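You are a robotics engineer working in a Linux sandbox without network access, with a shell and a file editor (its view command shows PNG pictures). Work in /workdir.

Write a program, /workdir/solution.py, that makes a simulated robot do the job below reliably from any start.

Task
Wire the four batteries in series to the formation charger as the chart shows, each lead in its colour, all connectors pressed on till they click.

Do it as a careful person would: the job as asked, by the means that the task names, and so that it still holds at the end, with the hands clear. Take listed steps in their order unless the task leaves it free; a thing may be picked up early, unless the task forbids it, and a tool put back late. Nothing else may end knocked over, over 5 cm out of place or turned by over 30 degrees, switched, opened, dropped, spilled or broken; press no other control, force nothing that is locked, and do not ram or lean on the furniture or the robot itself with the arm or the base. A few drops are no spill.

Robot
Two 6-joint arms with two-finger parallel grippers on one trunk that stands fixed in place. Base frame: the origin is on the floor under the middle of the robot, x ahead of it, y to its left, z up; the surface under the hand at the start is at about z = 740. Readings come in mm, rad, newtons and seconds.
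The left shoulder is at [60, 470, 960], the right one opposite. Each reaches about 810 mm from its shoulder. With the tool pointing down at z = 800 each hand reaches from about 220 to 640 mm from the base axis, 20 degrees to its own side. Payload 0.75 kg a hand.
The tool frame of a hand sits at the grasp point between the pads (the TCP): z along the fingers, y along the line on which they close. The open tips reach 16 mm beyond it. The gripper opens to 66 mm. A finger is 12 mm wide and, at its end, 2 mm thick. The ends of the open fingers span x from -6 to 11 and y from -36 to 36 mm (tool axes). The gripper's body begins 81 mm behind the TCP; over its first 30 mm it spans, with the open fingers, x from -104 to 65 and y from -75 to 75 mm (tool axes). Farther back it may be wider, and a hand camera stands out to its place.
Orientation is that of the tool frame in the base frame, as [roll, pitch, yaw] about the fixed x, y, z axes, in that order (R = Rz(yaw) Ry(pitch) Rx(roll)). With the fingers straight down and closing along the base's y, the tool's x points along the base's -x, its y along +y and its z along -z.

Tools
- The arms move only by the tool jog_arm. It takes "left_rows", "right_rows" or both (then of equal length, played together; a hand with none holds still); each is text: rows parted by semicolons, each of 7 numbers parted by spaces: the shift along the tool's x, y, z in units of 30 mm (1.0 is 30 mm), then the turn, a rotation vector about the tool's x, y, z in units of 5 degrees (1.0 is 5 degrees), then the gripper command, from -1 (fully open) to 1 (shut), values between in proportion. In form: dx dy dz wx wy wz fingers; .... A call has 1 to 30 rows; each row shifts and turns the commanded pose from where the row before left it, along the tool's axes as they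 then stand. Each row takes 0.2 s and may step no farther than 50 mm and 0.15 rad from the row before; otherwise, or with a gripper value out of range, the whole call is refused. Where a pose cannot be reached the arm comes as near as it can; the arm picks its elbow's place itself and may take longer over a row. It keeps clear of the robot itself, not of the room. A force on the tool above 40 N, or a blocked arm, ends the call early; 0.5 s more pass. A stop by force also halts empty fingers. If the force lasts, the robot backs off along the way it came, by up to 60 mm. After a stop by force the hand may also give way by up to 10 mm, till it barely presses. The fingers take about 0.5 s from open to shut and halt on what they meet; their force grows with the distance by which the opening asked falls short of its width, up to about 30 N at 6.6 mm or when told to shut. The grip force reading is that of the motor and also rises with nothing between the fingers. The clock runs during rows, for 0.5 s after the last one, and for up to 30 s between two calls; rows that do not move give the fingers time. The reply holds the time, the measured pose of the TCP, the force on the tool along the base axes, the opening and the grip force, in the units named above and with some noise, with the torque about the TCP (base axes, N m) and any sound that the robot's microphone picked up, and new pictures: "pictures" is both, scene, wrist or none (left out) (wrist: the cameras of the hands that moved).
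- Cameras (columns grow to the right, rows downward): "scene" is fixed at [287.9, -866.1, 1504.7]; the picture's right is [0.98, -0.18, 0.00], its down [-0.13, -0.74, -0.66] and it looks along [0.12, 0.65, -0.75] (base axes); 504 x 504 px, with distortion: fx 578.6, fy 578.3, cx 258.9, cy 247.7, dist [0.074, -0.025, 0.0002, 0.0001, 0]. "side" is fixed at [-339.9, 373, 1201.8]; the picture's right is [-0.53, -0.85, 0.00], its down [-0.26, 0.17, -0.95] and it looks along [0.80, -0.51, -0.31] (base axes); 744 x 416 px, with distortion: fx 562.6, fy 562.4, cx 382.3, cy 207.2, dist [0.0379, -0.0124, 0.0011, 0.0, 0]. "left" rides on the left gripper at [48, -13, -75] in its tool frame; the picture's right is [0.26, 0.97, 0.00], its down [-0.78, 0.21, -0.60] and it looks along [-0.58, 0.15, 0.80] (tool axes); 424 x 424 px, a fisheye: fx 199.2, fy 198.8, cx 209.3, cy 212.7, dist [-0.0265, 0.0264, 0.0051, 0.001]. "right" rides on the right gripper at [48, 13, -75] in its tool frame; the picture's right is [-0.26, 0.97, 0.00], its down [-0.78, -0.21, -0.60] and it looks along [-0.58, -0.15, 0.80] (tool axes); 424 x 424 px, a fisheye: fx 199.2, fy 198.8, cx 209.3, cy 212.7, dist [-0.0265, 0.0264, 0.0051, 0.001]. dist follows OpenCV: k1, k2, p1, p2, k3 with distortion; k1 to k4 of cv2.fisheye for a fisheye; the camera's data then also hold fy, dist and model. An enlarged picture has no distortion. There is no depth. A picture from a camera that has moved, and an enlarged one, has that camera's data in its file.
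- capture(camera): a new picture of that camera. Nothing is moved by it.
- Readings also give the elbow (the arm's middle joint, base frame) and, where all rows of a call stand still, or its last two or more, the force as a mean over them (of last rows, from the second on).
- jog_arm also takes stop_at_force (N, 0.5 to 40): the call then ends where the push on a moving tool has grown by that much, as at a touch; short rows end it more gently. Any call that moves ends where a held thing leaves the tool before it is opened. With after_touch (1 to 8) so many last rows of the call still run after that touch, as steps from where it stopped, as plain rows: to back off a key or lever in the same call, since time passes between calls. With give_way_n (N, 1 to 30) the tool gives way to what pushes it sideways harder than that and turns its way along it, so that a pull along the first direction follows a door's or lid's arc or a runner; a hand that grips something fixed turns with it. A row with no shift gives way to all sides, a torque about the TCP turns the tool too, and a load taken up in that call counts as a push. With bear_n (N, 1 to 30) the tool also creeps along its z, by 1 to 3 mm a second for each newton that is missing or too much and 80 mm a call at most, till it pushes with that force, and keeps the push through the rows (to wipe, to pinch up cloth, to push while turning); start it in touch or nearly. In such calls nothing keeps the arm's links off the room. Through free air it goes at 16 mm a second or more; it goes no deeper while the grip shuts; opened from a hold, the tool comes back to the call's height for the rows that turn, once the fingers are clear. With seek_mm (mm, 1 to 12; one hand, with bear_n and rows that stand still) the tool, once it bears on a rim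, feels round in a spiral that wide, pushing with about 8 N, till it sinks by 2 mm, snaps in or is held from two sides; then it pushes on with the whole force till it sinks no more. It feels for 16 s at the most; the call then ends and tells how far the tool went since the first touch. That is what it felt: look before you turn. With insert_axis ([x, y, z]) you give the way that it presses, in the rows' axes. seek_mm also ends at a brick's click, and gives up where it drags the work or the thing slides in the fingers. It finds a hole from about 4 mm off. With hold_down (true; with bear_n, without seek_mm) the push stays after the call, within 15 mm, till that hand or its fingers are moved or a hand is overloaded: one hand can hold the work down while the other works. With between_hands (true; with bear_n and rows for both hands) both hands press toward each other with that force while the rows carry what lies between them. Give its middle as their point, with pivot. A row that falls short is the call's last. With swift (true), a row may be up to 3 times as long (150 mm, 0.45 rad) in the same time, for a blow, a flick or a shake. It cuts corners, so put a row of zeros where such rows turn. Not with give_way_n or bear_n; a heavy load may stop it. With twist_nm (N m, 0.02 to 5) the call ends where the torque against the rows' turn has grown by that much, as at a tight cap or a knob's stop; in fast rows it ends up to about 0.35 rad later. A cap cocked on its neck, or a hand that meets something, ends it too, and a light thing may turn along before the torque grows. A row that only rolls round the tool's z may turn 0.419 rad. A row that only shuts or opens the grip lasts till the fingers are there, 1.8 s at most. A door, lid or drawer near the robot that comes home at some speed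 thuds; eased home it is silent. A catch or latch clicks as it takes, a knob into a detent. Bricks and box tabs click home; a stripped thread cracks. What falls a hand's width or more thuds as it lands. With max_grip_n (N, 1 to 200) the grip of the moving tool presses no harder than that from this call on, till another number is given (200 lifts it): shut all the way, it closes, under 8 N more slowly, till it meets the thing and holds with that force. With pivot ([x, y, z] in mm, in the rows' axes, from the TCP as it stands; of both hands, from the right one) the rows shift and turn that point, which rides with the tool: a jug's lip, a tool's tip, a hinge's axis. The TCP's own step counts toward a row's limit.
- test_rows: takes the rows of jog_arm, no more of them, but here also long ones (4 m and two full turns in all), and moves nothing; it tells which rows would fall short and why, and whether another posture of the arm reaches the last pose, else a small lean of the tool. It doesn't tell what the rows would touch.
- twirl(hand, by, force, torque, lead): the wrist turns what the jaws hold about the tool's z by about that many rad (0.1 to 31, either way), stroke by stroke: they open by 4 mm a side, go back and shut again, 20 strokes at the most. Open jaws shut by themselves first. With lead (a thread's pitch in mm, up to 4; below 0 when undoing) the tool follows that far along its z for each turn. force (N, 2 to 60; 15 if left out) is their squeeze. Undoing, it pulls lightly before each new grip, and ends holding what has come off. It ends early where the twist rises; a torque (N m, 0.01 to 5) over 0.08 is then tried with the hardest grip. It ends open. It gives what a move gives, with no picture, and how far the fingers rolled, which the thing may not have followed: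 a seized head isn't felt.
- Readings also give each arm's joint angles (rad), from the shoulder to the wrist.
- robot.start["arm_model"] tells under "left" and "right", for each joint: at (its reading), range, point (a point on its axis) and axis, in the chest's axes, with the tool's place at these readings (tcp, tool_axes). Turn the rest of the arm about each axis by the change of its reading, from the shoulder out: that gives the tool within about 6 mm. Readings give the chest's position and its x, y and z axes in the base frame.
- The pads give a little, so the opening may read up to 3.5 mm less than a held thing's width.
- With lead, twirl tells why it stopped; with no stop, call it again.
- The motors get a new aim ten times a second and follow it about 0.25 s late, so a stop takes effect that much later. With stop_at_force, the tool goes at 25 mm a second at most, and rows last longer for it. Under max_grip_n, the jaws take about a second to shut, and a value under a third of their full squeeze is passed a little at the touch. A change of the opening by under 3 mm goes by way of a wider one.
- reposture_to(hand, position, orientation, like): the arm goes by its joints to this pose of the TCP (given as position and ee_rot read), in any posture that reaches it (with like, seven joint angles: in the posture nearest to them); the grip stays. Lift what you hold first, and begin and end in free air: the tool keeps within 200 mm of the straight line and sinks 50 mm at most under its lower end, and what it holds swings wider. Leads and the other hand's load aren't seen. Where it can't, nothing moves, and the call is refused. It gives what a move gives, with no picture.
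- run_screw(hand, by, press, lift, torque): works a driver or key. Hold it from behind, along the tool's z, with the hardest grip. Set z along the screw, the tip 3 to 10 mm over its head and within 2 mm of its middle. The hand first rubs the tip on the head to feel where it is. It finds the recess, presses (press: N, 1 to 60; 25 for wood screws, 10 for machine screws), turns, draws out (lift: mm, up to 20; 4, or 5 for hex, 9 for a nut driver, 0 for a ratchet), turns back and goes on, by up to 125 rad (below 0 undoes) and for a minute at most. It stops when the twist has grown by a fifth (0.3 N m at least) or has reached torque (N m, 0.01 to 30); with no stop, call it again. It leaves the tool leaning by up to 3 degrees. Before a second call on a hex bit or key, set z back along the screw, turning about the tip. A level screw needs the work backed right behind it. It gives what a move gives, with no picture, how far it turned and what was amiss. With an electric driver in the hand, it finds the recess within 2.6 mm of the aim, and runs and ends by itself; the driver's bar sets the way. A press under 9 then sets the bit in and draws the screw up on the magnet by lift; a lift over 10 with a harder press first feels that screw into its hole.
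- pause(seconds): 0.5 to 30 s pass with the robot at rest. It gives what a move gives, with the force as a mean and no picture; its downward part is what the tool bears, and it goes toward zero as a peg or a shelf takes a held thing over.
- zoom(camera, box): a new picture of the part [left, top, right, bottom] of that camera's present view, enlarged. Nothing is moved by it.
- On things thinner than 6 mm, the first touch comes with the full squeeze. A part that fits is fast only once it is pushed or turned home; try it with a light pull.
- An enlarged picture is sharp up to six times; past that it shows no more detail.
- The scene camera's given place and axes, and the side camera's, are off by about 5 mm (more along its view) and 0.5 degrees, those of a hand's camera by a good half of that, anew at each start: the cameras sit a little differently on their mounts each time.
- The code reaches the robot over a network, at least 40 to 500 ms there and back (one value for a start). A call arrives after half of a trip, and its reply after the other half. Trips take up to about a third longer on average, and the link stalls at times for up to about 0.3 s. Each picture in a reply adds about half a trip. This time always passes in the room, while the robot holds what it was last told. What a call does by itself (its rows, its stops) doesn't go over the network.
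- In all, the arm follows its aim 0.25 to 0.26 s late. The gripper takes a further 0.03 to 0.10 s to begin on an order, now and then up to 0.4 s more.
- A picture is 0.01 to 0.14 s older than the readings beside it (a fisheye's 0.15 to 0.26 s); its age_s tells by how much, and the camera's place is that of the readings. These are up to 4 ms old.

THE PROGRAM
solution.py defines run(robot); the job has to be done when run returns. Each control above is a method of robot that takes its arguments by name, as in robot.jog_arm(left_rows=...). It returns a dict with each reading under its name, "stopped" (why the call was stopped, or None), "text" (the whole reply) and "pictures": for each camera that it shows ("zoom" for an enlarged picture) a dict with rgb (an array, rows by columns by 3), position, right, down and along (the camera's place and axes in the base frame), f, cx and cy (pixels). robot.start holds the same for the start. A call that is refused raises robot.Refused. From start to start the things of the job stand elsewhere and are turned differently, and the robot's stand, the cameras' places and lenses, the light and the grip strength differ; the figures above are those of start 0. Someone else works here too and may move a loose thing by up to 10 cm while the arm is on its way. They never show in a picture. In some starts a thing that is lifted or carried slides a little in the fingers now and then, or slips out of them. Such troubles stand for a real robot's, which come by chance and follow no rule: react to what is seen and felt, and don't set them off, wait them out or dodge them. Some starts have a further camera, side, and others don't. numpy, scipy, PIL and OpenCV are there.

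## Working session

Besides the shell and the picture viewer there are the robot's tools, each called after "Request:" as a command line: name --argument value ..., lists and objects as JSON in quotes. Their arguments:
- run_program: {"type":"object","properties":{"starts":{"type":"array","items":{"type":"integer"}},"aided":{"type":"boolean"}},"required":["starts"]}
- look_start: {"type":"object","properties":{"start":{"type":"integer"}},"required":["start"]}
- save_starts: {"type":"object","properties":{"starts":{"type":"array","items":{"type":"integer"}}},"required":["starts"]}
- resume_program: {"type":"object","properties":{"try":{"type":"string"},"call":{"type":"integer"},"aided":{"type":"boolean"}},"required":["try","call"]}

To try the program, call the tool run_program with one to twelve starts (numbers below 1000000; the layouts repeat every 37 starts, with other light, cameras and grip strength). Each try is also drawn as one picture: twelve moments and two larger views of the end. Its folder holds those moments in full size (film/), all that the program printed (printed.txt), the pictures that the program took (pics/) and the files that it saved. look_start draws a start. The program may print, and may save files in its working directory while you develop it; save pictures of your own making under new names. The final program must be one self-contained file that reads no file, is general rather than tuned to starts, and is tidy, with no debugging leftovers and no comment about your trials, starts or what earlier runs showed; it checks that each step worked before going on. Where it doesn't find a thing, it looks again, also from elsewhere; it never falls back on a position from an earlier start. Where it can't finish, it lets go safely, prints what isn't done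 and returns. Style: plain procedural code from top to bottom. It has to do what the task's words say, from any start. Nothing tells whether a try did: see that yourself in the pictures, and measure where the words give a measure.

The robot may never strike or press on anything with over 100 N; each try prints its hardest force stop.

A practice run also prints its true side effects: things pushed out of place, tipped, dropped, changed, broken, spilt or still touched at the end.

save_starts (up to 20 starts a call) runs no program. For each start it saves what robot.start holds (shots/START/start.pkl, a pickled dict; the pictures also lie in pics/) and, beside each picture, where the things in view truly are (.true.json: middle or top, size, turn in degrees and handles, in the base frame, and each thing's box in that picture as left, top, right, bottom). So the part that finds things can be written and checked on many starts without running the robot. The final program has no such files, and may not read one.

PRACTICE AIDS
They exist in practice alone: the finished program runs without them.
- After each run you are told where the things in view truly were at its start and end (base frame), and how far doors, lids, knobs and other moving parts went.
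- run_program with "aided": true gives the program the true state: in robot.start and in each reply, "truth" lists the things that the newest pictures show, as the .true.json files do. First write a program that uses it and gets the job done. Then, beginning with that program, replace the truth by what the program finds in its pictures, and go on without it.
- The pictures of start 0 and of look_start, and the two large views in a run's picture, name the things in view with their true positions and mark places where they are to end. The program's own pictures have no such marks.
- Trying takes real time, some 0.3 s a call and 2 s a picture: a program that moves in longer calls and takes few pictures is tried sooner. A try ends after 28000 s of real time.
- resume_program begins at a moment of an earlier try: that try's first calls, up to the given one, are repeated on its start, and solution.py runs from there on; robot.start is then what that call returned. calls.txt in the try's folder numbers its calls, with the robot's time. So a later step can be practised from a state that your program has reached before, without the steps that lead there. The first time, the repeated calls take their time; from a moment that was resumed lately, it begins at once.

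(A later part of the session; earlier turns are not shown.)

```bash
cd /workdir && cat src/c_see.py
```

```text
# ---------------------------------------------------------------- seeing

def ramp(value, low, high):
    return np.clip((value - low) / (high - low), 0, 1)


def hand_mask(view):
    """The pixels that show the hand itself, or lie outside the fisheye's circle."""
    hand = np.zeros(view.rgb.shape[:2], np.uint8)
    local = place(inverse(view.pose) @ view.tool, finger_points(view.width, 0.8)).reshape(2, len(FINGER_DEPTHS), 6, 3)
    for finger in local:
        for part in zip(finger, finger[1:]):
            if np.vstack(part)[:, 2].min() > 1:
                cv2.fillConvexPoly(hand, cv2.convexHull(np.clip(pixels(view, np.vstack(part)), -9000, 9000).round().astype(np.int32)), 255)
    if view.fisheye is not None:
        v, u = np.indices(hand.shape)
        hand[(np.hypot(u - view.middle[0], v - view.middle[1]) > 1.02 * view.focal[0]) | (v > view.middle[1] + 0.7 * view.focal[1])] = 255
    return hand


def classify(view):
    """Adds maps to a picture: of the hand, of what lies behind each pixel, and from 0 to 255 of the colours."""
    origin, uv = view.pose[:3, 3], np.indices(view.rgb.shape[:2])[::-1].transpose(1, 2, 0)
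    view.hand = hand_mask(view)
    view.reach = np.minimum(fixture_range(origin, rays(view, uv)), 5000).astype(np.float32)
    ground = place(inverse(world.fixture), on_level(view, uv, TABLE))[..., :2]
    bare = (view.reach == 5000) & np.all((ground > BENCH[0]) & (ground < BENCH[1]), -1)
    view.bare = 255 * cv2.erode(bare.astype(np.uint8), np.ones((3, 3)))
    rgb = view.rgb.astype(np.float32)
    smooth = cv2.GaussianBlur(rgb, (0, 0), 1.2)
    table = smooth[bare & (view.hand == 0) & (ground[..., 0] < 220)]
    if len(table) > 3000:
        view.arm.table_colour = np.median(table[table[:, 1] >= np.percentile(table[:, 1], 55)], axis=0)
    r, g, b = np.moveaxis((rgb if view.fisheye is not None else smooth) / view.arm.table_colour, 2, 0)
    tint = np.moveaxis(smooth / view.arm.table_colour, 2, 0)
    greenness = tint[1] - (tint[0] + tint[2]) / 2
    maps = {'red': ramp((r - g) / (r + g + 0.1), 0.14, 0.36), 'blue': ramp((b - r) / (b + r + 0.1), 0.08, 0.26),
            'black': ramp(np.maximum(g + 2.5 * np.clip(greenness, -0.06, 0.03), np.maximum(r, b) - 0.15), 0.72, 0.42),
            'table': (abs(tint[0] - tint[1]) < 0.08 * tint[1]) & (abs(tint[2] - tint[1]) < 0.08 * tint[1]) & (g > 0.6),
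            'chart': (greenness < -0.08 * tint[1]) & (g > 0.7) & (abs(r - b) < 0.25)}
    view.maps = {name: (255.0 * value).astype(np.uint8) for name, value in maps.items()}
    return view


def sample(image, uv, outside=0):
    """The image's values at these pixels."""
    flat = np.clip(uv, -99, 9999).reshape(-1, 2).astype(np.float32)
    parts = [cv2.remap(image, flat[None, k:k + 30000], None, cv2.INTER_LINEAR, borderValue=outside)[0] for k in range(0, len(flat), 30000)]
    return np.concatenate(parts).reshape(uv.shape[:-1] + image.shape[2:])


def fixture_range(origin, directions):
    """How far rays run before they meet the tray, the batteries or the charger."""
    start, way = place(inverse(world.fixture), origin), directions @ world.fixture[:3, :3] + 1e-9
    reach = np.full(way.shape[:-1], np.inf)
    for low, high in BLOCKS:
        a, b = (low - start) / way, (high - start) / way
        enter, leave = np.minimum(a, b).max(-1), np.maximum(a, b).min(-1)
        reach = np.where((enter < leave) & (enter > 0), np.minimum(reach, enter), reach)
    return reach


def sightings(view, points):
    """For each point its pixel and distance, whether nothing hides it, and whether bare table lies behind it."""
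    local = (points - view.pose[:3, 3]) @ view.pose[:3, :3]
    uv, distance = pixels(view, local), norm(local)
    visible = (sample(view.hand, uv, 255) < 20) & (sample(view.reach, uv) > distance) & (local[..., 2] > 0.3 * distance)
    return uv, distance, visible, sample(view.bare, uv) > 200


def spot_connectors(views, colour, points):
    """The points round which every view shows a lump of this colour as thick as a connector."""
    pro, contra, clear, total = np.zeros((4, len(points)))
    for view in views:
        uv, distance, visible, bare = sightings(view, points)
        mask = ((view.maps[colour] > 110) | (view.hand > 0)).astype(np.uint8)
        size = (sample(cv2.distanceTransform(mask, cv2.DIST_L2, 5), uv) + 0.3) * distance / view.focal[0]
        visible &= distance < 2.3 * view.focal[0]
        pro += visible & (size >= 6.5)
        contra += visible & (size < 4.5)
        clear += visible & bare & (size >= 6.5) & (size < 17)
        total += visible * np.minimum(size, 11)
    score = np.where((pro >= 2) & (clear >= 1) & (contra <= 0.2 * pro), total / np.maximum(pro + contra, 1) + 0.2 * np.minimum(clear, 5), 0)
    found = []
    while score.max(initial=0) > 0:
        near = norm(points - points[score.argmax()])
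        found.append(points[(near < 8) & (score > score.max() - 1)].mean(0))
        score[near < 19] = 0
    return found


def evidence(views, colour, middle, radius, step):
    """Rays round `middle`, how much of the colour each shows, and how much that counts."""
    a, b = combinations(*[np.arange(-radius, radius + 0.1, step)] * 2)
    disc = np.column_stack([a, b])[np.hypot(a, b) <= radius]
    parts = []
    for view in views:
        origin = view.pose[:3, 3]
        across = unit(np.cross(middle - origin, view.pose[:3, 1]))
        points = middle + disc @ np.array([across, unit(np.cross(across, middle - origin))])
        uv, distance, visible, bare = sightings(view, points + 8 * unit(origin - points))
        shown = sample(view.maps[colour], uv) / 255
        weight = np.where(bare | (colour == 'red'), 1 - 0.35 * shown, 1 - shown) * min(1, 1.2 * view.focal[0] / distance.mean())
        parts.append(np.column_stack([np.broadcast_to(origin, points.shape), unit(points - origin), shown, weight])[visible & (weight > 0.05)])
    parts = np.vstack(parts)
    return Record(origin=parts[:, :3], way=parts[:, 3:6], shown=parts[:, 6], weight=parts[:, 7], step=step)


def cylinder_outline(seen, middle, axis, radius, length):
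    """How far each ray passes outside a cylinder's outline."""
    offset = seen.origin - middle
    offset = offset - seen.way * np.einsum('ij,ij->i', offset, seen.way)[:, None]
    cosine = abs(seen.way @ axis)[:, None]
    sine = np.sqrt(np.maximum(1 - cosine ** 2, 1e-8))
    along = abs(offset @ axis)[:, None] / sine
    across = np.sqrt(np.maximum(np.einsum('ij,ij->i', offset, offset)[:, None] - along ** 2, 0))
    angle = np.linspace(0, np.pi / 2, 7)
    support = length / 2 * sine * np.sin(angle) + radius * np.sqrt(np.cos(angle) ** 2 + (cosine * np.sin(angle)) ** 2)
    return (across * np.cos(angle) + along * np.sin(angle) - support).max(1)


def misfit(seen, T, softness, boot=True):
    """The weighted differences between a connector at the pose T and what the rays show."""
    outside = cylinder_outline(seen, place(T, (0, 0, HEIGHT / 2)), T[:3, 2], RADIUS - 0.2, HEIGHT - 0.2)
    if boot:
        outside = np.minimum(outside, cylinder_outline(seen, place(T, (BOOT_END - 5, 0, BOOT_LEVEL)), T[:3, 0], BOOT_RADIUS, 10))
    return (0.5 - 0.5 * np.tanh(outside / softness) - seen.shown) * seen.weight * seen.step


def refine(seen, T, softness, boot, prior):
    """The pose near T that fits best, and its cost; `prior` gives further residuals for a pose."""
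    centre = pose((0, 0, HEIGHT / 2))

    def moved(x):
        return T @ centre @ nudge(x * (1, 1, 1, 0.07, 0.07, 0.07)) @ inverse(centre)

    fit = least_squares(lambda x: np.concatenate([misfit(seen, moved(x), softness, boot), prior(moved(x)), 0.03 * x]),
                        np.zeros(6), max_nfev=14, ftol=1e-4, xtol=1e-3)
    return moved(fit.x), 2 * fit.cost


def on_table(T):
    """A residual that draws a connector's lowest point to the table, as long as it is near."""
    lowest = place(T, (0, 0, HEIGHT / 2))[2] - HEIGHT / 2 * abs(T[2, 2]) - RADIUS * np.sqrt(max(1 - T[2, 2] ** 2, 0) + 1e-4)
    return [3 * np.arctan((lowest - TABLE) / 2)]


def fit_connector(views, colour, middle):
    """The pose of the connector near `middle`, whether it stands, lies or leans."""
    seen = evidence(views, colour, middle, 28, 2.0)
    if len(seen.shown) < 300:
        return None
    lying = [pose((*middle[:2], max(TABLE + RADIUS, middle[2] - 3)), turn(2, heading) @ turn(1, np.pi / 2)) for heading in np.radians([0, 45, 90, 135])]
    starts = [T @ pose((0, 0, -HEIGHT / 2)) for T in lying + [pose((*middle[:2], max(TABLE + HEIGHT / 2, middle[2])))]]
    T = min((refine(seen, T, 1.8, False, on_table) for T in starts), key=lambda fit: fit[1])[0]
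    seen = evidence(views, colour, place(T, (0, 0, HEIGHT / 2)), 26, 1.0)
    T = refine(seen, T, 0.8, False, on_table)[0]
    fits = []
    for end in (T, T @ pose((0, 0, HEIGHT), turn(0, np.pi))):
        rolled = [end @ pose(R=turn(2, angle)) for angle in np.radians(np.arange(0, 360, 12))]
        fits.append(refine(seen, min(rolled, key=lambda T: np.sum(misfit(seen, T, 0.8) ** 2)), 0.6, True, on_table))
    (T, cost), (other, other_cost) = sorted(fits, key=lambda fit: fit[1] + 60 * (fit[0][2, 2] < -0.7))
    return Record(colour=colour, pose=T, middle=place(T, (0, 0, HEIGHT / 2)), margin=abs(other_cost - cost), flaw=flaw(seen, T),
                  partner=None, cable=None)


def flaw(seen, T):
    """The share of a connector's inside that isn't its colour, plus that of a band round it that is."""
    outside = cylinder_outline(seen, place(T, (0, 0, HEIGHT / 2)), T[:3, 2], RADIUS, HEIGHT)
    inner, band = outside < -1.2, (outside > 1.2) & (outside < 5)
    if inner.sum() * seen.step ** 2 < 150 or band.sum() * seen.step ** 2 < 80:
        return 9.0
    return 4 * np.average(1 - seen.shown[inner], weights=seen.weight[inner]) + np.average(seen.shown[band], weights=seen.weight[band])


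def cable_doubt(views, colour, points):
    """From 0 to 1, how much the pictures speak against a cable at each of these points."""
    against, count = 0.1, 0.4
    for view in views:
        uv, distance, visible, bare = sightings(view, points)
        doubt = ramp(sample(view.gaps, uv) * distance / view.focal[0], 0.3, 3.5)
        weight = visible * np.minimum(1, (1.3 * view.focal[0] / distance) ** 2) * np.where(bare | (colour == 'red'), 1, doubt)
        against, count = against + weight * doubt, count + weight
    local = place(inverse(world.fixture), points)
    solid = np.min([points[:, 2] - TABLE] + [box_distance(local, low, high) for low, high in BLOCKS], axis=0) < 0.5
    return np.where(solid, 3.0, against / count)


def trace_cables(views, colour, ends):
    """The cable that fits the pictures best between any two of these connectors: its cost and its course, by pair."""
    for view in views:
        view.gaps = cv2.distanceTransform((view.maps[colour] < 70).astype(np.uint8), cv2.DIST_L2, 5)
    angle = np.radians(np.arange(0, 360, 15))
    rings = [place(end.pose, turn(2, angle) @ (CABLE_ROOT, 0, BOOT_LEVEL)) for end in ends]
    ring_costs = [4 * cable_doubt(views, colour, ring) + 0.6 * (1 - np.cos(angle)) for ring in rings]
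    bend, around = (np.append(v, 0) for v in combinations([0.13, 0.3, 0.6], np.radians(np.arange(0, 360, 60))))
    steps, cables = 27, {}
    for first, ring in enumerate(rings):
        root, heading, rise = combinations(np.argsort(ring_costs[first])[:8], np.radians(np.arange(0, 360, 20)), np.radians(np.arange(-60, 90, 20)))
        course, way, cost = ring[root, None], (turn(2, heading) @ turn(1, -rise))[:, :, 0], ring_costs[first][root]
        for count in range(1, steps + 2):
            across, spin = unit(np.cross(way, UP) + 1e-6), (around + count)[:, None, None]
            ways = (np.cos(bend)[:, None, None] * way
                    + np.sin(bend)[:, None, None] * (np.cos(spin) * across + np.sin(spin) * np.cross(across, way))).reshape(-1, 3)
            parents = np.tile(np.arange(len(way)), len(bend))
            points = course[parents, -1] + CABLE_LENGTH / steps * ways
            inside = np.min([norm(points - end.middle) for end in ends], axis=0) < 13
            costs = cost[parents] + np.repeat(1.6 * bend ** 2, len(way)) + cable_doubt(views, colour, points) + 0.2 * inside
            order = np.argsort(costs)[:5000]
            keep = order[np.sort(np.unique(np.round(np.hstack([points / 4, ways * 1.6])[order]), axis=0, return_index=True)[1])[:600]]
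            course, way, cost = np.concatenate([course[parents[keep]], points[keep, None]], 1), ways[keep], costs[keep]
            for second in range(len(ends)) if count >= steps - 1 else ():
                total = cost + (0.25 * np.maximum(norm(course[:, -1, None] - rings[second]) - 4, 0) + ring_costs[second]).min(1)
                pair = min(first, second), max(first, second)
                if second != first and total.min() < cables.get(pair, (np.inf,))[0]:
                    cables[pair] = total.min(), course[total.argmin()]
    return cables


def pairings(members):
    """All ways to split these into pairs; of an odd number, one stays single."""
    if len(members) < 2:
        return [[]]
    ways = [[(members[0], other)] + rest for other in members[1:] for rest in pairings([m for m in members[1:] if m != other])]
    return ways + (pairings(members[1:]) if len(members) % 2 else [])


def find_chart(views):
    """Finds the chart's foot: a straight border with table before it and white board behind it."""
    x, y = np.arange(100, 420, 4.0), np.arange(-400, 500, 4.0)
    ground = place(world.fixture, np.column_stack(combinations(x, y, [TABLE])))
    board, table, count = np.zeros((3, len(ground)))
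    for view in views:
        uv, _, visible, _ = sightings(view, ground)
        board += visible * sample(view.maps['chart'], uv) / 255
        table += visible * sample(view.maps['table'], uv) / 255
        count += visible
    board, table = ((v / np.maximum(count, 1)).reshape(len(x), len(y)).astype(np.float32) for v in (board, table))
    cx, cy, angle = combinations(np.arange(120, 330, 4.0), np.arange(-150, 250, 10.0), np.radians(np.arange(-30, 31, 2)))
    feet = pose(np.column_stack([cx, cy, 0 * cx]), turn(2, angle))
    score = 0
    for image, depth in ((board, 7), (table, -7)):
        points = place(feet, [(depth, along, 0) for along in range(-200, 201, 20)])
        score = score + sample(image, (points[..., 1::-1] - (y[0], x[0])) / 4).mean(1)
    if score.max() > 1.1:
        world.chart, world.chart_width = world.fixture @ feet[score.argmax()], 235.0


def best_vantage(arm, target, distances, cost):
    q, sight = vantage_points(arm, target, distances)
    if not len(q):
        return None, np.inf
    costs = cost(sight) + 0.06 * abs(q[:, 3]) + 0.05 * abs(q - joints(arm)).max(1)
    return q[costs.argmin()], costs.min()


def survey(lookouts):
    """Pictures from above of these places of the table, each by the arm that is better placed."""
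    views, targets = [], [place(world.fixture, (x, y, TABLE)) for x, y in lookouts]
    plans = []
    for target in targets:
        options = [(arm, *best_vantage(arm, target, [240, 290], lambda sight: sight[:, 2])) for arm in world.arms]
        plans.append(min(options, key=lambda option: option[2] + 0.0003 * norm(target - option[0].shoulder)))
    for arm, q, _ in sorted(plans, key=lambda plan: (plan[0].parked, plan[0].name)):
        make_way(arm)
        arm.opening = FULL_OPENING
        if q is not None and travel(arm, q):
            views.append(classify(capture(arm)))
    return views


def find_connectors(views, colour, count):
    """Up to so many connectors of a colour that lie or stand on the table."""
    points = bench_spots(3) if count else np.zeros((0, 3))
    points = shifted_to(points, TABLE + 13)
    points = points[room_distance(points + 3 * UP, posts=False) > 8]
    fits = [fit_connector(views, colour, spot) for spot in spot_connectors(views, colour, points)[:count + 4]] if count else []
    found = []
    for fit in sorted(filter(None, fits), key=lambda fit: fit.flaw):
        if fit.flaw < 1.6 and all(norm(fit.middle - other.middle) > 18 for other in found):
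            found.append(fit)
    return found[:count]


def inspect(arm, target, count=3):
    """Enlarged pictures of `target` from directions that differ, if possible with bare table behind it."""
    q, sight = vantage_points(arm, target, [150, 190], room=22)
    cameras = place(forward(arm, q), arm.mount[:3, 3])
    hidden = np.zeros(len(q))
    for offset in ((18, 0, 0), (-18, 0, 0), (0, 18, 0), (0, -18, 0), (0, 0, 18)):
        blocked = fixture_range(cameras, unit(target + offset - cameras))
        hidden += np.where(blocked < norm(target - cameras), 1.0, 0.25 * np.isfinite(blocked))
    views, used = [], []
    while len(used) < count and len(q):
        apart = np.min([norm(sight - other) for other in used], axis=0) if used else -sight[:, 2]
        k = np.argmin(0.4 * hidden - np.minimum(apart, 0.85 if used else 1) + 0.1 * abs(q[:, 3]) + 0.08 * abs(q - joints(arm)).max(1))
        used.append(sight[k])
        if travel(arm, q[k], 30):
            views.append(close_up(arm, target, 48))
    return views


def examine(arm, connector):
    """Improves a connector's pose from close by; tells whether it is still there."""
    make_way(arm)
    arm.opening = FULL_OPENING
    fit = fit_connector(inspect(arm, connector.middle), connector.colour, connector.middle)
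    if fit is None or fit.flaw > 1.3 or norm(fit.middle - connector.middle) > 14:
        return False
    connector.pose, connector.middle, connector.flaw = fit.pose, fit.middle, fit.flaw
    return True


def last_look(arm, connector):
    """The pose of the connector before the fingers, or None if it is gone."""
    seen = evidence([close_up(arm, connector.middle, 34)], connector.colour, connector.middle, 26, 0.8)
    if len(seen.shown) < 300:
        return connector.pose
    start = inverse(connector.pose)

    def prior(T):
        return np.append(1.5 * (place(T, (0, 0, HEIGHT / 2)) - connector.middle), 60 * Rotation.from_matrix((start @ T)[:3, :3]).as_rotvec())

    T = refine(seen, connector.pose, 0.6, True, prior)[0]
    moved = norm(place(T, (0, 0, HEIGHT / 2)) - connector.middle) > 4
    return None if moved or flaw(seen, T) > max(1.2, connector.flaw + 0.6) else T


def look_in_hand(arm, colour, held):
    """The held connector's pose in the tool's frame."""
    now = tool(arm)
    middle = place(now @ held, (0, 0, HEIGHT / 2))
    seen = evidence([close_up(arm, middle, 32)], colour, middle, 28, 0.7)
    pinch = (0, 0, (PINCH - held[:3, 3]) @ held[:3, 2])

    def prior(T):
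        local = inverse(now) @ T
        slid = place(local, pinch) - place(held, pinch)
        spin = Rotation.from_matrix(held[:3, :3].T @ local[:3, :3]).as_rotvec()
        return np.concatenate([[3 * slid[1], 150 * local[1, 2]], 2 * np.arctan(slid[::2] / 2), np.arctan(spin / 0.15)])

    fits = []
    for slide, pivot in ((0, 0), (0, 0.4), (0, -0.4), (5, 0), (-5, 0)):
        start = now @ pose(PINCH, turn(1, pivot)) @ pose(-PINCH) @ held @ pose((0, 0, slide))
        fits.append(refine(seen, refine(seen, start, 1.2, True, prior)[0], 0.4, True, prior))
    T = min(fits, key=lambda fit: fit[1])[0]
    return centred(inverse(now) @ T) if flaw(seen, T) < 1.5 else held
```

```bash
cd /workdir && cat src/d_plan.py src/e_act.py src/f_job.py src/z_run.py
```

```text
# ---------------------------------------------------------------- planning

def sweep_distance(points):
    """How far points, given in the tool's frame, are from the room that the fingers sweep as they shut on a connector."""
    depth, x, y = 16 - points[..., 2], points[..., 0], abs(points[..., 1])
    out = np.stack([-depth, 0.95 * np.maximum(-2.2 - 0.32 * depth - x, x - 8 - 0.18 * depth),
                    np.maximum(RADIUS + 0.08 * depth - y, 0.93 * (y - PICK_OPENING / 2 - 2.3 - 0.38 * depth))], -1)
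    return norm(np.maximum(out, 0)) + np.minimum(out.max(-1), 0)


def grasps(leans, levels):
    """Tool poses in a connector's frame, by their turn about it and by their kind, and what each costs by itself."""
    lean, level = combinations(np.radians(leans), levels)
    R = turn(2, HEADINGS)[:, None] @ turn(1, lean) @ DOWN
    G = pose(level[:, None] * UP - R @ PINCH, R)
    boot = sweep_distance(place(inverse(G), [(x, 0, BOOT_LEVEL) for x in (12, 16, 20)])).min(-1) - BOOT_RADIUS
    return Record(poses=G, lean=lean, level=level, cost=shortfall(boot, 4.0, 0.3))


def plug_grasps():
    kinds = grasps([0, 12, -12, 24, -24, 35, -35, 44, -44, 51, -51, 57, -57, 63, -63, 70, -70], [5.5, 8, 11, 14])
    kinds.cost = kinds.cost + 0.3 * (kinds.lean / 0.8) ** 2 + 0.2 * ((kinds.level - 11) / 5) ** 2
    return kinds


def shortfall(gap, ample, least):
    """No cost for an ample gap, a cost of 1 for the least one, and no way with less."""
    return np.where(gap >= least, ramp(gap, ample, least) ** 2, np.inf)


def posture_cost(arm, T, way_off, post=None, spare=None):
    """What it costs to hold the tool at these poses and to leave them along these shifts."""
    shape, T, way_off = T.shape[:-2], T.reshape(-1, 4, 4), np.broadcast_to(way_off, T.shape[:-2] + (3,)).reshape(-1, 3)
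    q, off = solve(arm, T), solve(arm, shifted(T, way_off))
    cost = 0.6 * shortfall(np.minimum(slack(arm, q), slack(arm, off) + 0.04), 0.25, 0.03) + 0.1 * q[:, 3] ** 2
    cost[~(abs(q - off).max(1) < 0.9)] = np.inf
    for test in (lambda good: shortfall(body_clearance(arm, q[good], post, spare), 16, 4),
                 lambda good: shortfall(finger_clearance(T[good], PICK_OPENING, post, spare), 4.5, 0.6),
                 lambda good: shortfall(body_clearance(arm, off[good], post, spare), 12, 4)):
        good = np.isfinite(cost)
        if good.any():
            cost[good] += test(good)
    return cost.reshape(shape), q.reshape(shape + (6,))


def pick_costs(arm, connector, kinds, at=None):
    """What each grasp costs on a connector where it is, or where it would be at the pose `at`."""
    T = (connector.pose if at is None else at) @ kinds.poses
    cost, q = np.where(T[..., 2, 2] < -0.45, kinds.cost, np.inf), np.zeros(T.shape[:2] + (6,))
    cost[place(T, finger_points(PICK_OPENING)[[1, 5, 61, 65]])[..., 2].min(-1) < TABLE + 0.6] = np.inf
    good = np.isfinite(cost)
    more, q[good] = posture_cost(arm, T[good], -50 * T[good][:, :3, 2], spare=connector)
    cost[good] += more
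    good = np.isfinite(cost)
    if at is None:
        cables = np.vstack([np.zeros((1, 3))] + [other.cable for other in world.loose if other.cable is not None])
        cables = cables[(norm(cables - connector.middle) < 70) & (norm(cables - connector.middle) > 13)]
        gap = sweep_distance(place(inverse(T[good]), cables)).min(-1, initial=99) - CABLE_RADIUS
        cost[good] += 1.3 * ramp(gap, 4, -2) ** 2
        for failed in world.failed_grasps:
            cost[good] += 0.8 * np.exp(-(norm(T[good][:, :3, 3] - failed[:3, 3]) / 15) ** 2 - (norm(T[good][:, :3, :3] - failed[:3, :3]).max(-1) / 0.4) ** 2)
    return cost, q


def seat_pose(post, heading, level=SEAT):
    """The pose of a connector on a post, or above it."""
    return world.fixture @ pose((*POSTS[post], level), turn(2, heading))


def seat_costs(arm, post, G):
    """What it costs to plug with these grasps, by grasp and by the boot's heading."""
    return posture_cost(arm, seat_pose(post, HEADINGS) @ G[:, None], 30 * UP, post)


def boot_costs(link, post, toward):
    """Prefers a boot that points off the batteries, and to the lead's other end while that lies on the table."""
    cost = 0.12 * (1 - np.cos(HEADINGS - link.outward))
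    if toward is not None:
        way = place(inverse(world.fixture), toward)[:2] - POSTS[post]
        cost = cost + 0.25 * (1 - np.cos(HEADINGS - np.arctan2(way[1], way[0])))
    return cost


def best_grasp(picks, seats, boots):
    """The least cost of picking and plugging together, and the index of its grasp."""
    (pick, pick_q), (seat, seat_q), count = picks, seats, len(HEADINGS)
    boot = boots[(np.arange(count) - np.arange(count)[:, None]) % count]
    total = pick[:, :, None] + seat + boot[:, None] + 0.05 * np.nan_to_num(abs(pick_q[:, :, None, 5] - seat_q[..., 5]))
    return total.min(), np.unravel_index(total.argmin(), total.shape)[:2]


def cable_needed(anchor, points):
    """The length of the shortest line from `anchor` to each point that passes over the batteries and the charger."""
    line = anchor + np.linspace(0, 1, 30)[:, None] * (points[:, None] - anchor)
    local, ground = place(inverse(world.fixture), line), np.zeros(line.shape[:2])
    for low, high in BLOCKS:
        ground = np.maximum(ground, np.all((local[..., :2] > low[:2]) & (local[..., :2] < high[:2]), -1) * (high[2] + 4.0))
    line[..., 2] = np.maximum(line[..., 2], ground)
    return (norm(line - anchor) + norm(line - points[:, None])).max(1)


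def bench_spots(step):
    """A grid of points at the height of a lying connector's middle."""
    x, y = (np.arange(low + 22, high - 22, step) for low, high in zip(*BENCH))
    return place(world.fixture, np.column_stack(combinations(x, y, [TABLE + RADIUS])))


def openness(spots, spare):
    """How much room there is round these spots on the table."""
    return np.minimum(room_distance(shifted_to(spots, 822), posts=False).clip(0, 80) * 0.5 + room_distance(shifted_to(spots, 770), posts=False).clip(0, 29)
                      + 0.3 * np.min([box_distance(place(inverse(world.fixture), spots), *block) for block in BLOCKS], axis=0).clip(0, 90),
                      1.6 * loose_distance(spots, spare))


def landing(partner, post):
    """Where a lead's other end comes to lie when this one is carried to `post`."""
    top = place(seat_pose(post, 0), (0, 0, 45))
    way = partner + np.linspace(0, 1, 60)[:, None] * (shifted_to(top, partner[2]) - partner)
    return way[np.argmax(np.append(cable_needed(top, way)[:-1] < CABLE_LENGTH + 5, True))]


def resting_poses(connector, anchor):
    """Poses on the table, standing and lying, to which a connector can be moved while its lead's other end stays at `anchor`."""
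    spots = np.vstack([shifted_to(connector.middle, TABLE + RADIUS), bench_spots(10)])
    stretch = cable_needed(anchor, spots)
    stretch = np.maximum(stretch - max(CABLE_LENGTH - 5, min(stretch[0], CABLE_LENGTH + 15)), 0)
    spots, stretch = spots[stretch < 60], stretch[stretch < 60]
    merit = openness(spots, connector) - 0.08 * norm(spots - connector.middle) - 3 * stretch
    axis, poses = connector.pose[:3, 2], []
    for _ in range(3):
        spot = spots[merit.argmax()]
        merit = merit - 100 * (norm(spots - spot) < 45)
        for target, height in ((UP, HEIGHT / 2), (unit(np.append(axis[:2], 0) + 1e-3 * connector.pose[:3, 1] * (1, 1, 0)), RADIUS)):
            angle = np.arccos(np.clip(axis @ target, -1, 1))
            if angle < 1.75 and (target is UP or axis[2] < 0.9):
                R = turn(2, HEADINGS[::3]) @ Rotation.from_rotvec(angle * unit(np.cross(axis, target))).as_matrix() @ connector.pose[:3, :3]
                poses.append(pose(shifted_to(spot, TABLE + height), R) @ pose((0, 0, -HEIGHT / 2)))
    return poses


def rated_rests(connector, anchor, posts):
    """Resting poses, each with the cost of plugging the connector from there, the best first."""
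    kinds, rated = grasps([0, 30, -30, 44, -44, 55, -55], [6, 11]), []
    seats = {arm.name: [seat_costs(arm, post, kinds.poses[0]) for post in posts] for arm in world.arms}
    arms = [arm for arm in world.arms if any(np.isfinite(seat[0]).any() for seat in seats[arm.name])]
    for ring in resting_poses(connector, anchor):
        costs = np.full(len(ring), 4.0)
        for k, rest in enumerate(ring):
            for arm in arms:
                picks = pick_costs(arm, connector, kinds, rest)
                costs[k] = min([costs[k]] + [best_grasp(picks, seat, 0 * HEADINGS)[0] for seat in seats[arm.name]])
        costs += 0.4 * (np.roll(costs, 1) + np.roll(costs, -1)) + 0.3 * (1 - np.cos(HEADINGS[::3]))
        rated += list(zip(costs + 0.7 * connector_moves(connector) * ring[:, 2, 2], ring))
    return sorted(rated, key=lambda item: item[0])


def connector_moves(connector):
    """How often a connector has been set down near where this one is."""
    return sum(norm(connector.middle - spot) < 50 for spot in world.set_down)


def plan_move(connector, anchor, posts):
    """The arm, the grasp and the resting pose that bring a connector to where it can be plugged from."""
    kinds = grasps([0, 15, -15, 30, -30, 45, -45, 60, -60, 75, -75, 90, -90, 105, -105, 120, -120, 150, -150, 180], [5, 8.5, 12, 16, 28.5])
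    kinds.cost = kinds.cost + 0.3 * ((kinds.level - 14) / 12) ** 2
    rests, best = rated_rests(connector, anchor, posts), Record(cost=np.inf)
    for arm in world.arms:
        pick, pick_q = pick_costs(arm, connector, kinds)
        chosen = np.argsort(pick, axis=None)[:min(150, np.isfinite(pick).sum())]
        G = kinds.poses.reshape(-1, 4, 4)[chosen]
        for cost, rest in rests if len(G) else ():
            if cost + pick.min() < best.cost:
                T = shifted(rest, UP) @ G
                put, put_q = posture_cost(arm, T, -50 * T[:, :3, 2], spare=connector)
                total = cost + pick.ravel()[chosen] + put + 0.05 * np.nan_to_num(abs(put_q[:, 5] - pick_q[..., 5].ravel()[chosen]))
                if total.min() < best.cost:
                    best = Record(cost=total.min(), arm=arm, grasp=G[total.argmin()], rest=rest)
    return best


# ---------------------------------------------------------------- handling

def holds(arm):
    return abs(world.reply[arm.name + '_width'] - 2 * RADIUS + 1) < 2.2


def centred(held):
    """A connector's pose in the tool's frame, as the shut fingers leave it."""
    axis = held[:3, 2]
    R = Rotation.from_rotvec(np.cross(axis, unit(axis * (1, 0, 1)))).as_matrix() @ held[:3, :3]
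    pinched = place(held, (0, 0, (PINCH - held[:3, 3]) @ axis))
    return pose(pinched * (1, 0, 1) - R[:, 2] * ((PINCH - held[:3, 3]) @ axis), R)


def pick(arm, connector, grasp):
    """Takes a connector and lifts it; gives its pose in the tool's frame, or None."""
    goal = connector.pose @ grasp
    stand_off = next((T for T in (shifted(goal @ pose((0, 0, -50)), rise * UP) for rise in (30, 15)) if slack(arm, solve(arm, T)) > 0), goal @ pose((0, 0, -50)))
    world.failed_grasps.append(goal)
    arm.opening = PICK_OPENING
    if not (travel(arm, solve(arm, stand_off), 25) and glide(arm, goal @ pose((0, 0, -50))) and glide(arm, goal @ pose((0, 0, -27)), rest=2)):
        return None
    seen = last_look(arm, connector)
    if seen is not None:
        goal = seen @ grasp
        settle(arm, goal @ pose((0, 0, -22)), 0.8)
        if glide(arm, goal, 6, stop_at_force=14):
            settle(arm, goal, 0.7)
        if norm(tool(arm)[:3, 3] - goal[:3, 3]) < 3:
            grip(arm, 0, 5)
            held = centred(inverse(tool(arm)) @ seen)
            if holds(arm) and glide(arm, shifted(tool(arm), 30 * UP), 8) and holds(arm):
                world.failed_grasps.pop()
                return held
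    let_go(arm)
    return None


def let_go(arm):
    """Opens the fingers and draws the hand back."""
    grip(arm, PICK_OPENING, 4)
    start = tool(arm)
    for back, rise in ((50, 0), (35, 10), (20, 25), (0, 40)):
        if glide(arm, shifted(start @ pose((0, 0, -back)), rise * UP), 10):
            break
    glide(arm, shifted(tool(arm), 30 * UP), 20)


def reach_with(arm, q, point, target):
    """Sets the first three of these joint angles so that a point of the tool comes to `target`."""
    q = q.copy()
    for _ in range(8):
        at = place(forward(arm, q), point)
        J = (place(forward(arm, q[:, None] + 1e-4 * np.eye(6)[:3]), point) - at[:, None]) / 1e-4
        step = np.linalg.solve(J @ np.swapaxes(J, 1, 2) + 50 * np.eye(3), J @ (target - at)[..., None])[..., 0]
        q[:, :3] = np.clip(q[:, :3] + np.clip(step, -0.3, 0.3), (JOINT_LOW + arm.offset)[:3], (JOINT_HIGH + arm.offset)[:3])
    return q


def load_clearance(arm, q, held, post=None):
    """The least gap between the room and the arm with the connector that it holds."""
    T = forward(arm, q)
    points = place(T @ held, [(0, 0, 6), (0, 0, 27)])
    load = np.minimum(room_distance(points, post), loose_distance(points)).min(-1) - 12
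    return np.minimum(np.minimum(body_clearance(arm, q, post) - 4, finger_clearance(T, 2 * RADIUS, post)), load)


def carry(arm, held, goal, anchor, post=None, via=None):
    """Takes the held connector to the tool pose `goal`, low, clear of everything and within its cable's length of `anchor`."""
    ends = np.array([joints(arm), solve(arm, goal)])
    point, part = place(held, (0, 0, HEIGHT / 2)), np.linspace(0, 1, 41)
    a, b = place(forward(arm, ends), point)
    paths = [(0.0, np.vstack([ends[:1], straight(arm, goal)]))] if via is None else []
    for height in (0, 800, 872, 886, 905, 930, 960):
        for penalty, detour in [(0.5, [])] if via is None else [(0.5, [via]), (3.5, [(via + b) / 2]), (6.5, [])]:
            corners = np.array([a] + [np.append(p[:2], max(height, min(a[2], b[2]), p[2] * (p is a or p is b))) for p in [a] + detour + [b]] + [b])
            marks = np.concatenate([[0], np.linspace(0.2, 0.85, len(corners) - 2), [1]])
            line = np.column_stack([np.interp(part, marks, column) for column in corners.T])
            for window in ((0.2, 0.85), (0.1, 0.5), (0.5, 0.85)):
                q = ends[0] + ramp(part, *window)[:, None] * (ends[1] - ends[0])
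                q = np.vstack([reach_with(arm, q, point, line)[:-1], ends[1:]])
                paths.append((penalty + 0.03 * (line[:, 2].max() - max(a[2], b[2])), q))
    best = None
    for cost, q in paths:
        if slack(arm, q).min() > -0.08 and abs(np.diff(q, axis=0)).max() < 0.5 and (best is None or cost < best[0]):
            gaps, line = load_clearance(arm, q, held, post), place(forward(arm, q), point)
            needed = np.minimum(12, np.minimum(gaps[0] + 0.15 * norm(line - a), gaps[-1] + 0.15 * norm(line - b)))
            stretch = cable_needed(anchor, line) if anchor is not None else np.zeros(1)
            cost += 2 * max((needed - gaps).max(), 0) + 0.5 * max(stretch.max() - max(stretch[0], stretch[-1], CABLE_LENGTH - 10), 0)
            if best is None or cost < best[0]:
                best = cost, q, gaps.min() - min(gaps[0], gaps[-1], 2)
    return best is not None and best[2] > -2 and follow(arm, best[1], 18.0, rest=2) and holds(arm)


def show_pose(arm, held, anchor, goal):
    """A tool pose, if possible on the way to `goal`, at which the hand's camera sees bare table behind the held connector."""
    now, point = tool(arm), place(held, (0, 0, HEIGHT / 2))
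    here = place(now, point)
    x, y, z, pitch, roll, yaw = combinations(*[[0, -30, 30, -70, 70, -120, 120]] * 2, [790, 830, 880], [0, -0.4, 0.4], [0, -0.4, 0.4], [0, -0.7, 0.7])
    R, spots = turn(2, yaw) @ now[:3, :3] @ turn(1, pitch) @ turn(0, roll), np.column_stack([here[0] + x, here[1] + y, z])
    T = pose(spots - R @ point, R)
    cameras, q = place(T, arm.mount[:3, 3]), solve(arm, T)
    stretch = np.maximum(cable_needed(anchor, spots) - max(CABLE_LENGTH - 15, cable_needed(anchor, here[None])[0]), 0)
    cost = 0.002 * (norm(spots - here) + norm(spots - goal)) + 0.25 * (abs(pitch) + abs(roll) + abs(yaw)) + 0.04 * stretch
    others = np.vstack([np.zeros((1, 3))] + [np.vstack([other.middle, *([] if other.cable is None else other.cable)]) for other in world.loose])
    for across in np.array([(0, 0, 0), (22, 0, 8), (-22, 0, -8), (0, 16, 0), (0, -16, 0)]):
        way = unit(place(T, point + across) - cameras)
        ground = cameras + way * ((TABLE + 5 - cameras[:, 2]) / np.minimum(way[:, 2], -1e-3))[:, None]
        local = place(inverse(world.fixture), ground)[:, :2]
        bare = np.isinf(fixture_range(cameras, way)) & np.all((local > BENCH[0]) & (local < (220, BENCH[1][1])), -1)
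        cost += 0.6 * ~bare + 0.12 * (cKDTree(others).query(ground)[0] < 18)
    cost[slack(arm, q) < 0.05] = np.inf
    chosen = np.argsort(cost)[:400]
    cost = cost[chosen] + shortfall(np.nan_to_num(load_clearance(arm, q[chosen], held)), 14, 7)
    return T[chosen[cost.argmin()]] if np.isfinite(cost.min()) else now


def press(arm, post, heading, held, offset):
    """Lowers the held connector on its post and presses till it clicks; tells whether it did."""
    def tool_at(level):
        return shifted(seat_pose(post, heading, level), offset) @ inverse(held)

    def level():
        return (tool(arm) @ held)[2, 3]

    settle(arm, tool_at(POST_TOP + 5), 0.6)
    glide(arm, tool_at(POST_TOP + 2), 3)
    settle(arm, tool_at(POST_TOP + 1.5), 0.5)
    lead = arm.aim - joints(arm)
    send(arm, [solve(arm, tool_at(POST_TOP + 1.5 - step)) + lead for step in (1.5, 3, 4.5, 6)], 2)
    clicked = False
    for force in (5, 9, 13, 17, 21, 25, 29):
        q = solve(arm, tool_at(level()))
        push = jacobian(arm, q)[:3].T @ (-force * UP) / JOINT_STIFFNESS
        done = send(arm, [q - arm.offset + arm.sag + np.clip(push * 1e3, -1, 1) * 0.5 * arm.play + push], 3)
        clicked = 'snap' in str(world.reply.get('heard'))
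        if clicked or not done or level() < SEAT - 4 or (force > 5 and level() > POST_TOP - 2.5):
            break
    arm.way = np.zeros(6)
    send(arm, [arm.read + arm.sag], 2)
    return clicked


def plug(arm, connector, grasp, link, post, anchor):
    """Picks a connector up and plugs it on `post`; its lead's other end is at `anchor`."""
    held = pick(arm, connector, grasp)
    if held is None:
        return
    world.loose = [other for other in world.loose if other is not connector]
    second = any(name in world.plugged for name in link.posts)
    top = place(seat_pose(post, 0), (0, 0, 35))
    for offset in ((0, 0, 0), (0, 0, 0), (2, 0, 0), (-2, 0, 0)):
        carry(arm, held, show_pose(arm, held, anchor, top), anchor)
        held = look_in_hand(arm, link.colour, held) if holds(arm) else None
        if held is None:
            break
        cost, q = (value[0] for value in seat_costs(arm, post, inverse(held)[None]))
        cost = cost + boot_costs(link, post, None if second else anchor) + 0.05 * np.nan_to_num(abs(q[:, 5] - joints(arm)[5]))
        heading = HEADINGS[cost.argmin()]
        via = top + 75 * world.fixture[:3, :3] @ turn(2, link.outward)[:, 0] if second else None
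        if np.isinf(cost.min()) or not carry(arm, held, seat_pose(post, heading, POST_TOP + 7) @ inverse(held), anchor if second else None, post, via):
            break
        way = unit(np.append(tool(arm)[:2, 0] * tool(arm)[2, 2] - tool(arm)[:2, 2] * tool(arm)[2, 0], 0))
        if press(arm, post, heading, held, offset[0] * way):
            world.plugged[post] = Record(colour=link.colour, pose=seat_pose(post, heading), middle=place(seat_pose(post, 0), (0, 0, HEIGHT / 2)))
            let_go(arm)
            return
        glide(arm, shifted(tool(arm), (POST_TOP + 12 - (tool(arm) @ held)[2, 3]) * UP), 5)
    if held is not None and holds(arm):
        set_down(arm, link, held, anchor, None)
    else:
        let_go(arm)


def set_down(arm, link, held, anchor, rest):
    """Puts the held connector on the table, at the pose `rest` or at the best other one, and lets go."""
    now = tool(arm) @ held
    connector = Record(pose=now, middle=place(now, (0, 0, HEIGHT / 2)))
    rests = [rest] if rest is not None else [T for _, T in rated_rests(connector, anchor, [name for name in link.posts if name not in world.plugged])]
    spots = [place(T, (0, 0, HEIGHT / 2)) for T in rests]
    goals = [shifted(T, UP) @ inverse(held) for T in rests]
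    for spot in spots[:1] + spots[::16]:
        for heading in HEADINGS[::6]:
            R = turn(2, heading) @ DOWN
            goals.append(pose(shifted_to(spot, TABLE + 24) - R @ place(held, (0, 0, HEIGHT / 2)), R))
    goals = np.array(goals)
    costs = posture_cost(arm, goals, -50 * goals[:, :3, 2])[0]
    for goal in goals[np.isfinite(costs)][:6]:
        if not holds(arm) or carry(arm, held, shifted(goal, 15 * UP), anchor):
            glide(arm, goal, 5, stop_at_force=12)
            world.set_down.append(place(goal @ held, (0, 0, HEIGHT / 2)))
            break
    let_go(arm)


def move(plan, connector, link, anchor):
    """Lays a connector where it can be plugged from."""
    held = pick(plan.arm, connector, plan.grasp)
    if held is not None:
        world.loose = [other for other in world.loose if other is not connector]
        set_down(plan.arm, link, held, anchor, plan.rest)


# ---------------------------------------------------------------- the job

def count_loose(colour):
    return sum(post not in world.plugged for link in LINKS if link.colour == colour for post in link.posts)


def observe(colour):
    """Finds the loose connectors of a colour, and their cables; looks farther and again while some are missing."""
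    near, views, found = ('right', 'left') if colour == 'black' else ('left', 'right'), [], []
    for targets in (LOOKOUTS[near[0]], LOOKOUTS['strips'], LOOKOUTS[near[1]]):
        views += survey(targets)
        found = find_connectors(views, colour, count_loose(colour))
        if len(found) == count_loose(colour):
            break
    world.loose = found
    for other in COLOURS:
        if other != colour and (other == 'black') == (colour == 'black'):
            world.loose = world.loose + find_connectors(views, other, count_loose(other))
    for name in {connector.colour for connector in world.loose}:
        pair_up(views, name)
    return found


def pair_up(views, colour):
    """Gives each loose connector of a colour its lead's other end and the course of its cable."""
    ends = [connector for connector in world.loose if connector.colour == colour]
    ends += [world.plugged[post] for link in LINKS if link.colour == colour and not all(post in world.plugged for post in link.posts)
             for post in link.posts if post in world.plugged]
    cables = trace_cables(views, colour, ends) if len(ends) > 1 else {}
    for pair in min(pairings(list(range(len(ends)))), key=lambda pairs: sum(cables[pair][0] for pair in pairs)):
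        cost, course = cables[pair]
        for one, other in (pair, pair[::-1]):
            ends[one].partner = ends[other]
            ends[one].cable = np.linspace(course[:-1], course[1:], 3, endpoint=False).reshape(-1, 3) if cost < 15 else None


def rate_options(link, connectors):
    """For each connector, free post and arm the cost of plugging, with the grasp for it; the best first."""
    posts, kinds, options = [post for post in link.posts if post not in world.plugged], plug_grasps(), []
    for arm in world.arms:
        seats = {post: seat_costs(arm, post, kinds.poses[0]) for post in posts}
        for connector in connectors:
            picks = pick_costs(arm, connector, kinds)
            partner = connector.partner.middle if len(posts) == 2 and connector.partner is not None else None
            for post in posts:
                cost, index = best_grasp(picks, seats[post], boot_costs(link, post, partner))
                options.append(Record(cost=cost, arm=arm, connector=connector, post=post, grasp=kinds.poses[index],
                                      drag=0.0 if partner is None else drag_cost(connector, post)))
    return sorted(options, key=lambda option: min(option.cost, 8) + option.drag + 0.0001 * norm(option.connector.middle - option.arm.shoulder))


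def drag_cost(connector, post):
    """The cost of dragging the lead's other end past other connectors to where it will lie, and of the want of room there."""
    spot, top = landing(connector.partner.middle, post), place(seat_pose(post, 0), (0, 0, 20))
    others = [other for other in world.loose if other is not connector and other is not connector.partner]
    passed = sum(rod_distance(other.middle, connector.partner.middle, spot, 0) < 35 for other in others)
    crowd = sum(ramp(norm(other.middle - spot), 80, 25) for other in others)
    walls = np.min([box_distance(place(inverse(world.fixture), spot), *block) for block in BLOCKS])
    return 0.3 * passed + 0.7 * crowd + 2.5 * ramp(walls, 50, 0) ** 2 + 0.001 * norm(connector.middle - top)


def advance(link):
    """One step towards plugging a link: looks, then plugs a connector or lays one where it can be plugged from."""
    connectors = observe(link.colour)
    first = next((world.plugged[post] for post in link.posts if post in world.plugged), None)
    if first is not None:
        connectors = [connector for connector in connectors if connector.partner is first]
    if not connectors:
        return
    option = rate_options(link, connectors)[0]
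    connector = option.connector
    if not examine(option.arm, connector):
        return
    option = rate_options(link, [connector])[0]
    anchor = connector.middle if connector.partner is None else connector.partner.middle
    if option.cost > 2.6 + 0.7 * connector_moves(connector):
        plan = plan_move(connector, anchor, [post for post in link.posts if post not in world.plugged])
        if plan.cost < 2.2 * option.cost:
            make_way(plan.arm)
            move(plan, connector, link, anchor)
            return
    if np.isfinite(option.cost):
        make_way(option.arm)
        plug(option.arm, connector, option.grasp, link, option.post, anchor)


def run(robot):
    world.robot, world.arms = robot, [new_arm(name, robot.start) for name in ('left', 'right')]
    note(robot.start)
    for arm in world.arms:
        resume(arm)
        park(arm)
    first = find_fixture()
    views = []
    for arm in sorted(world.arms, key=lambda arm: arm is not first):
        make_way(arm)
        views += calibrate_arm(arm)
    for view in views:
        aim_view(view)
        classify(view)
    find_chart(views + survey(LOOKOUTS['strips']))
    for link in LINKS:
        for _ in range(9):
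            if not all(post in world.plugged for post in link.posts):
                advance(link)
    for arm in world.arms:
        park(arm)
    print('plugged', list(world.plugged))
```

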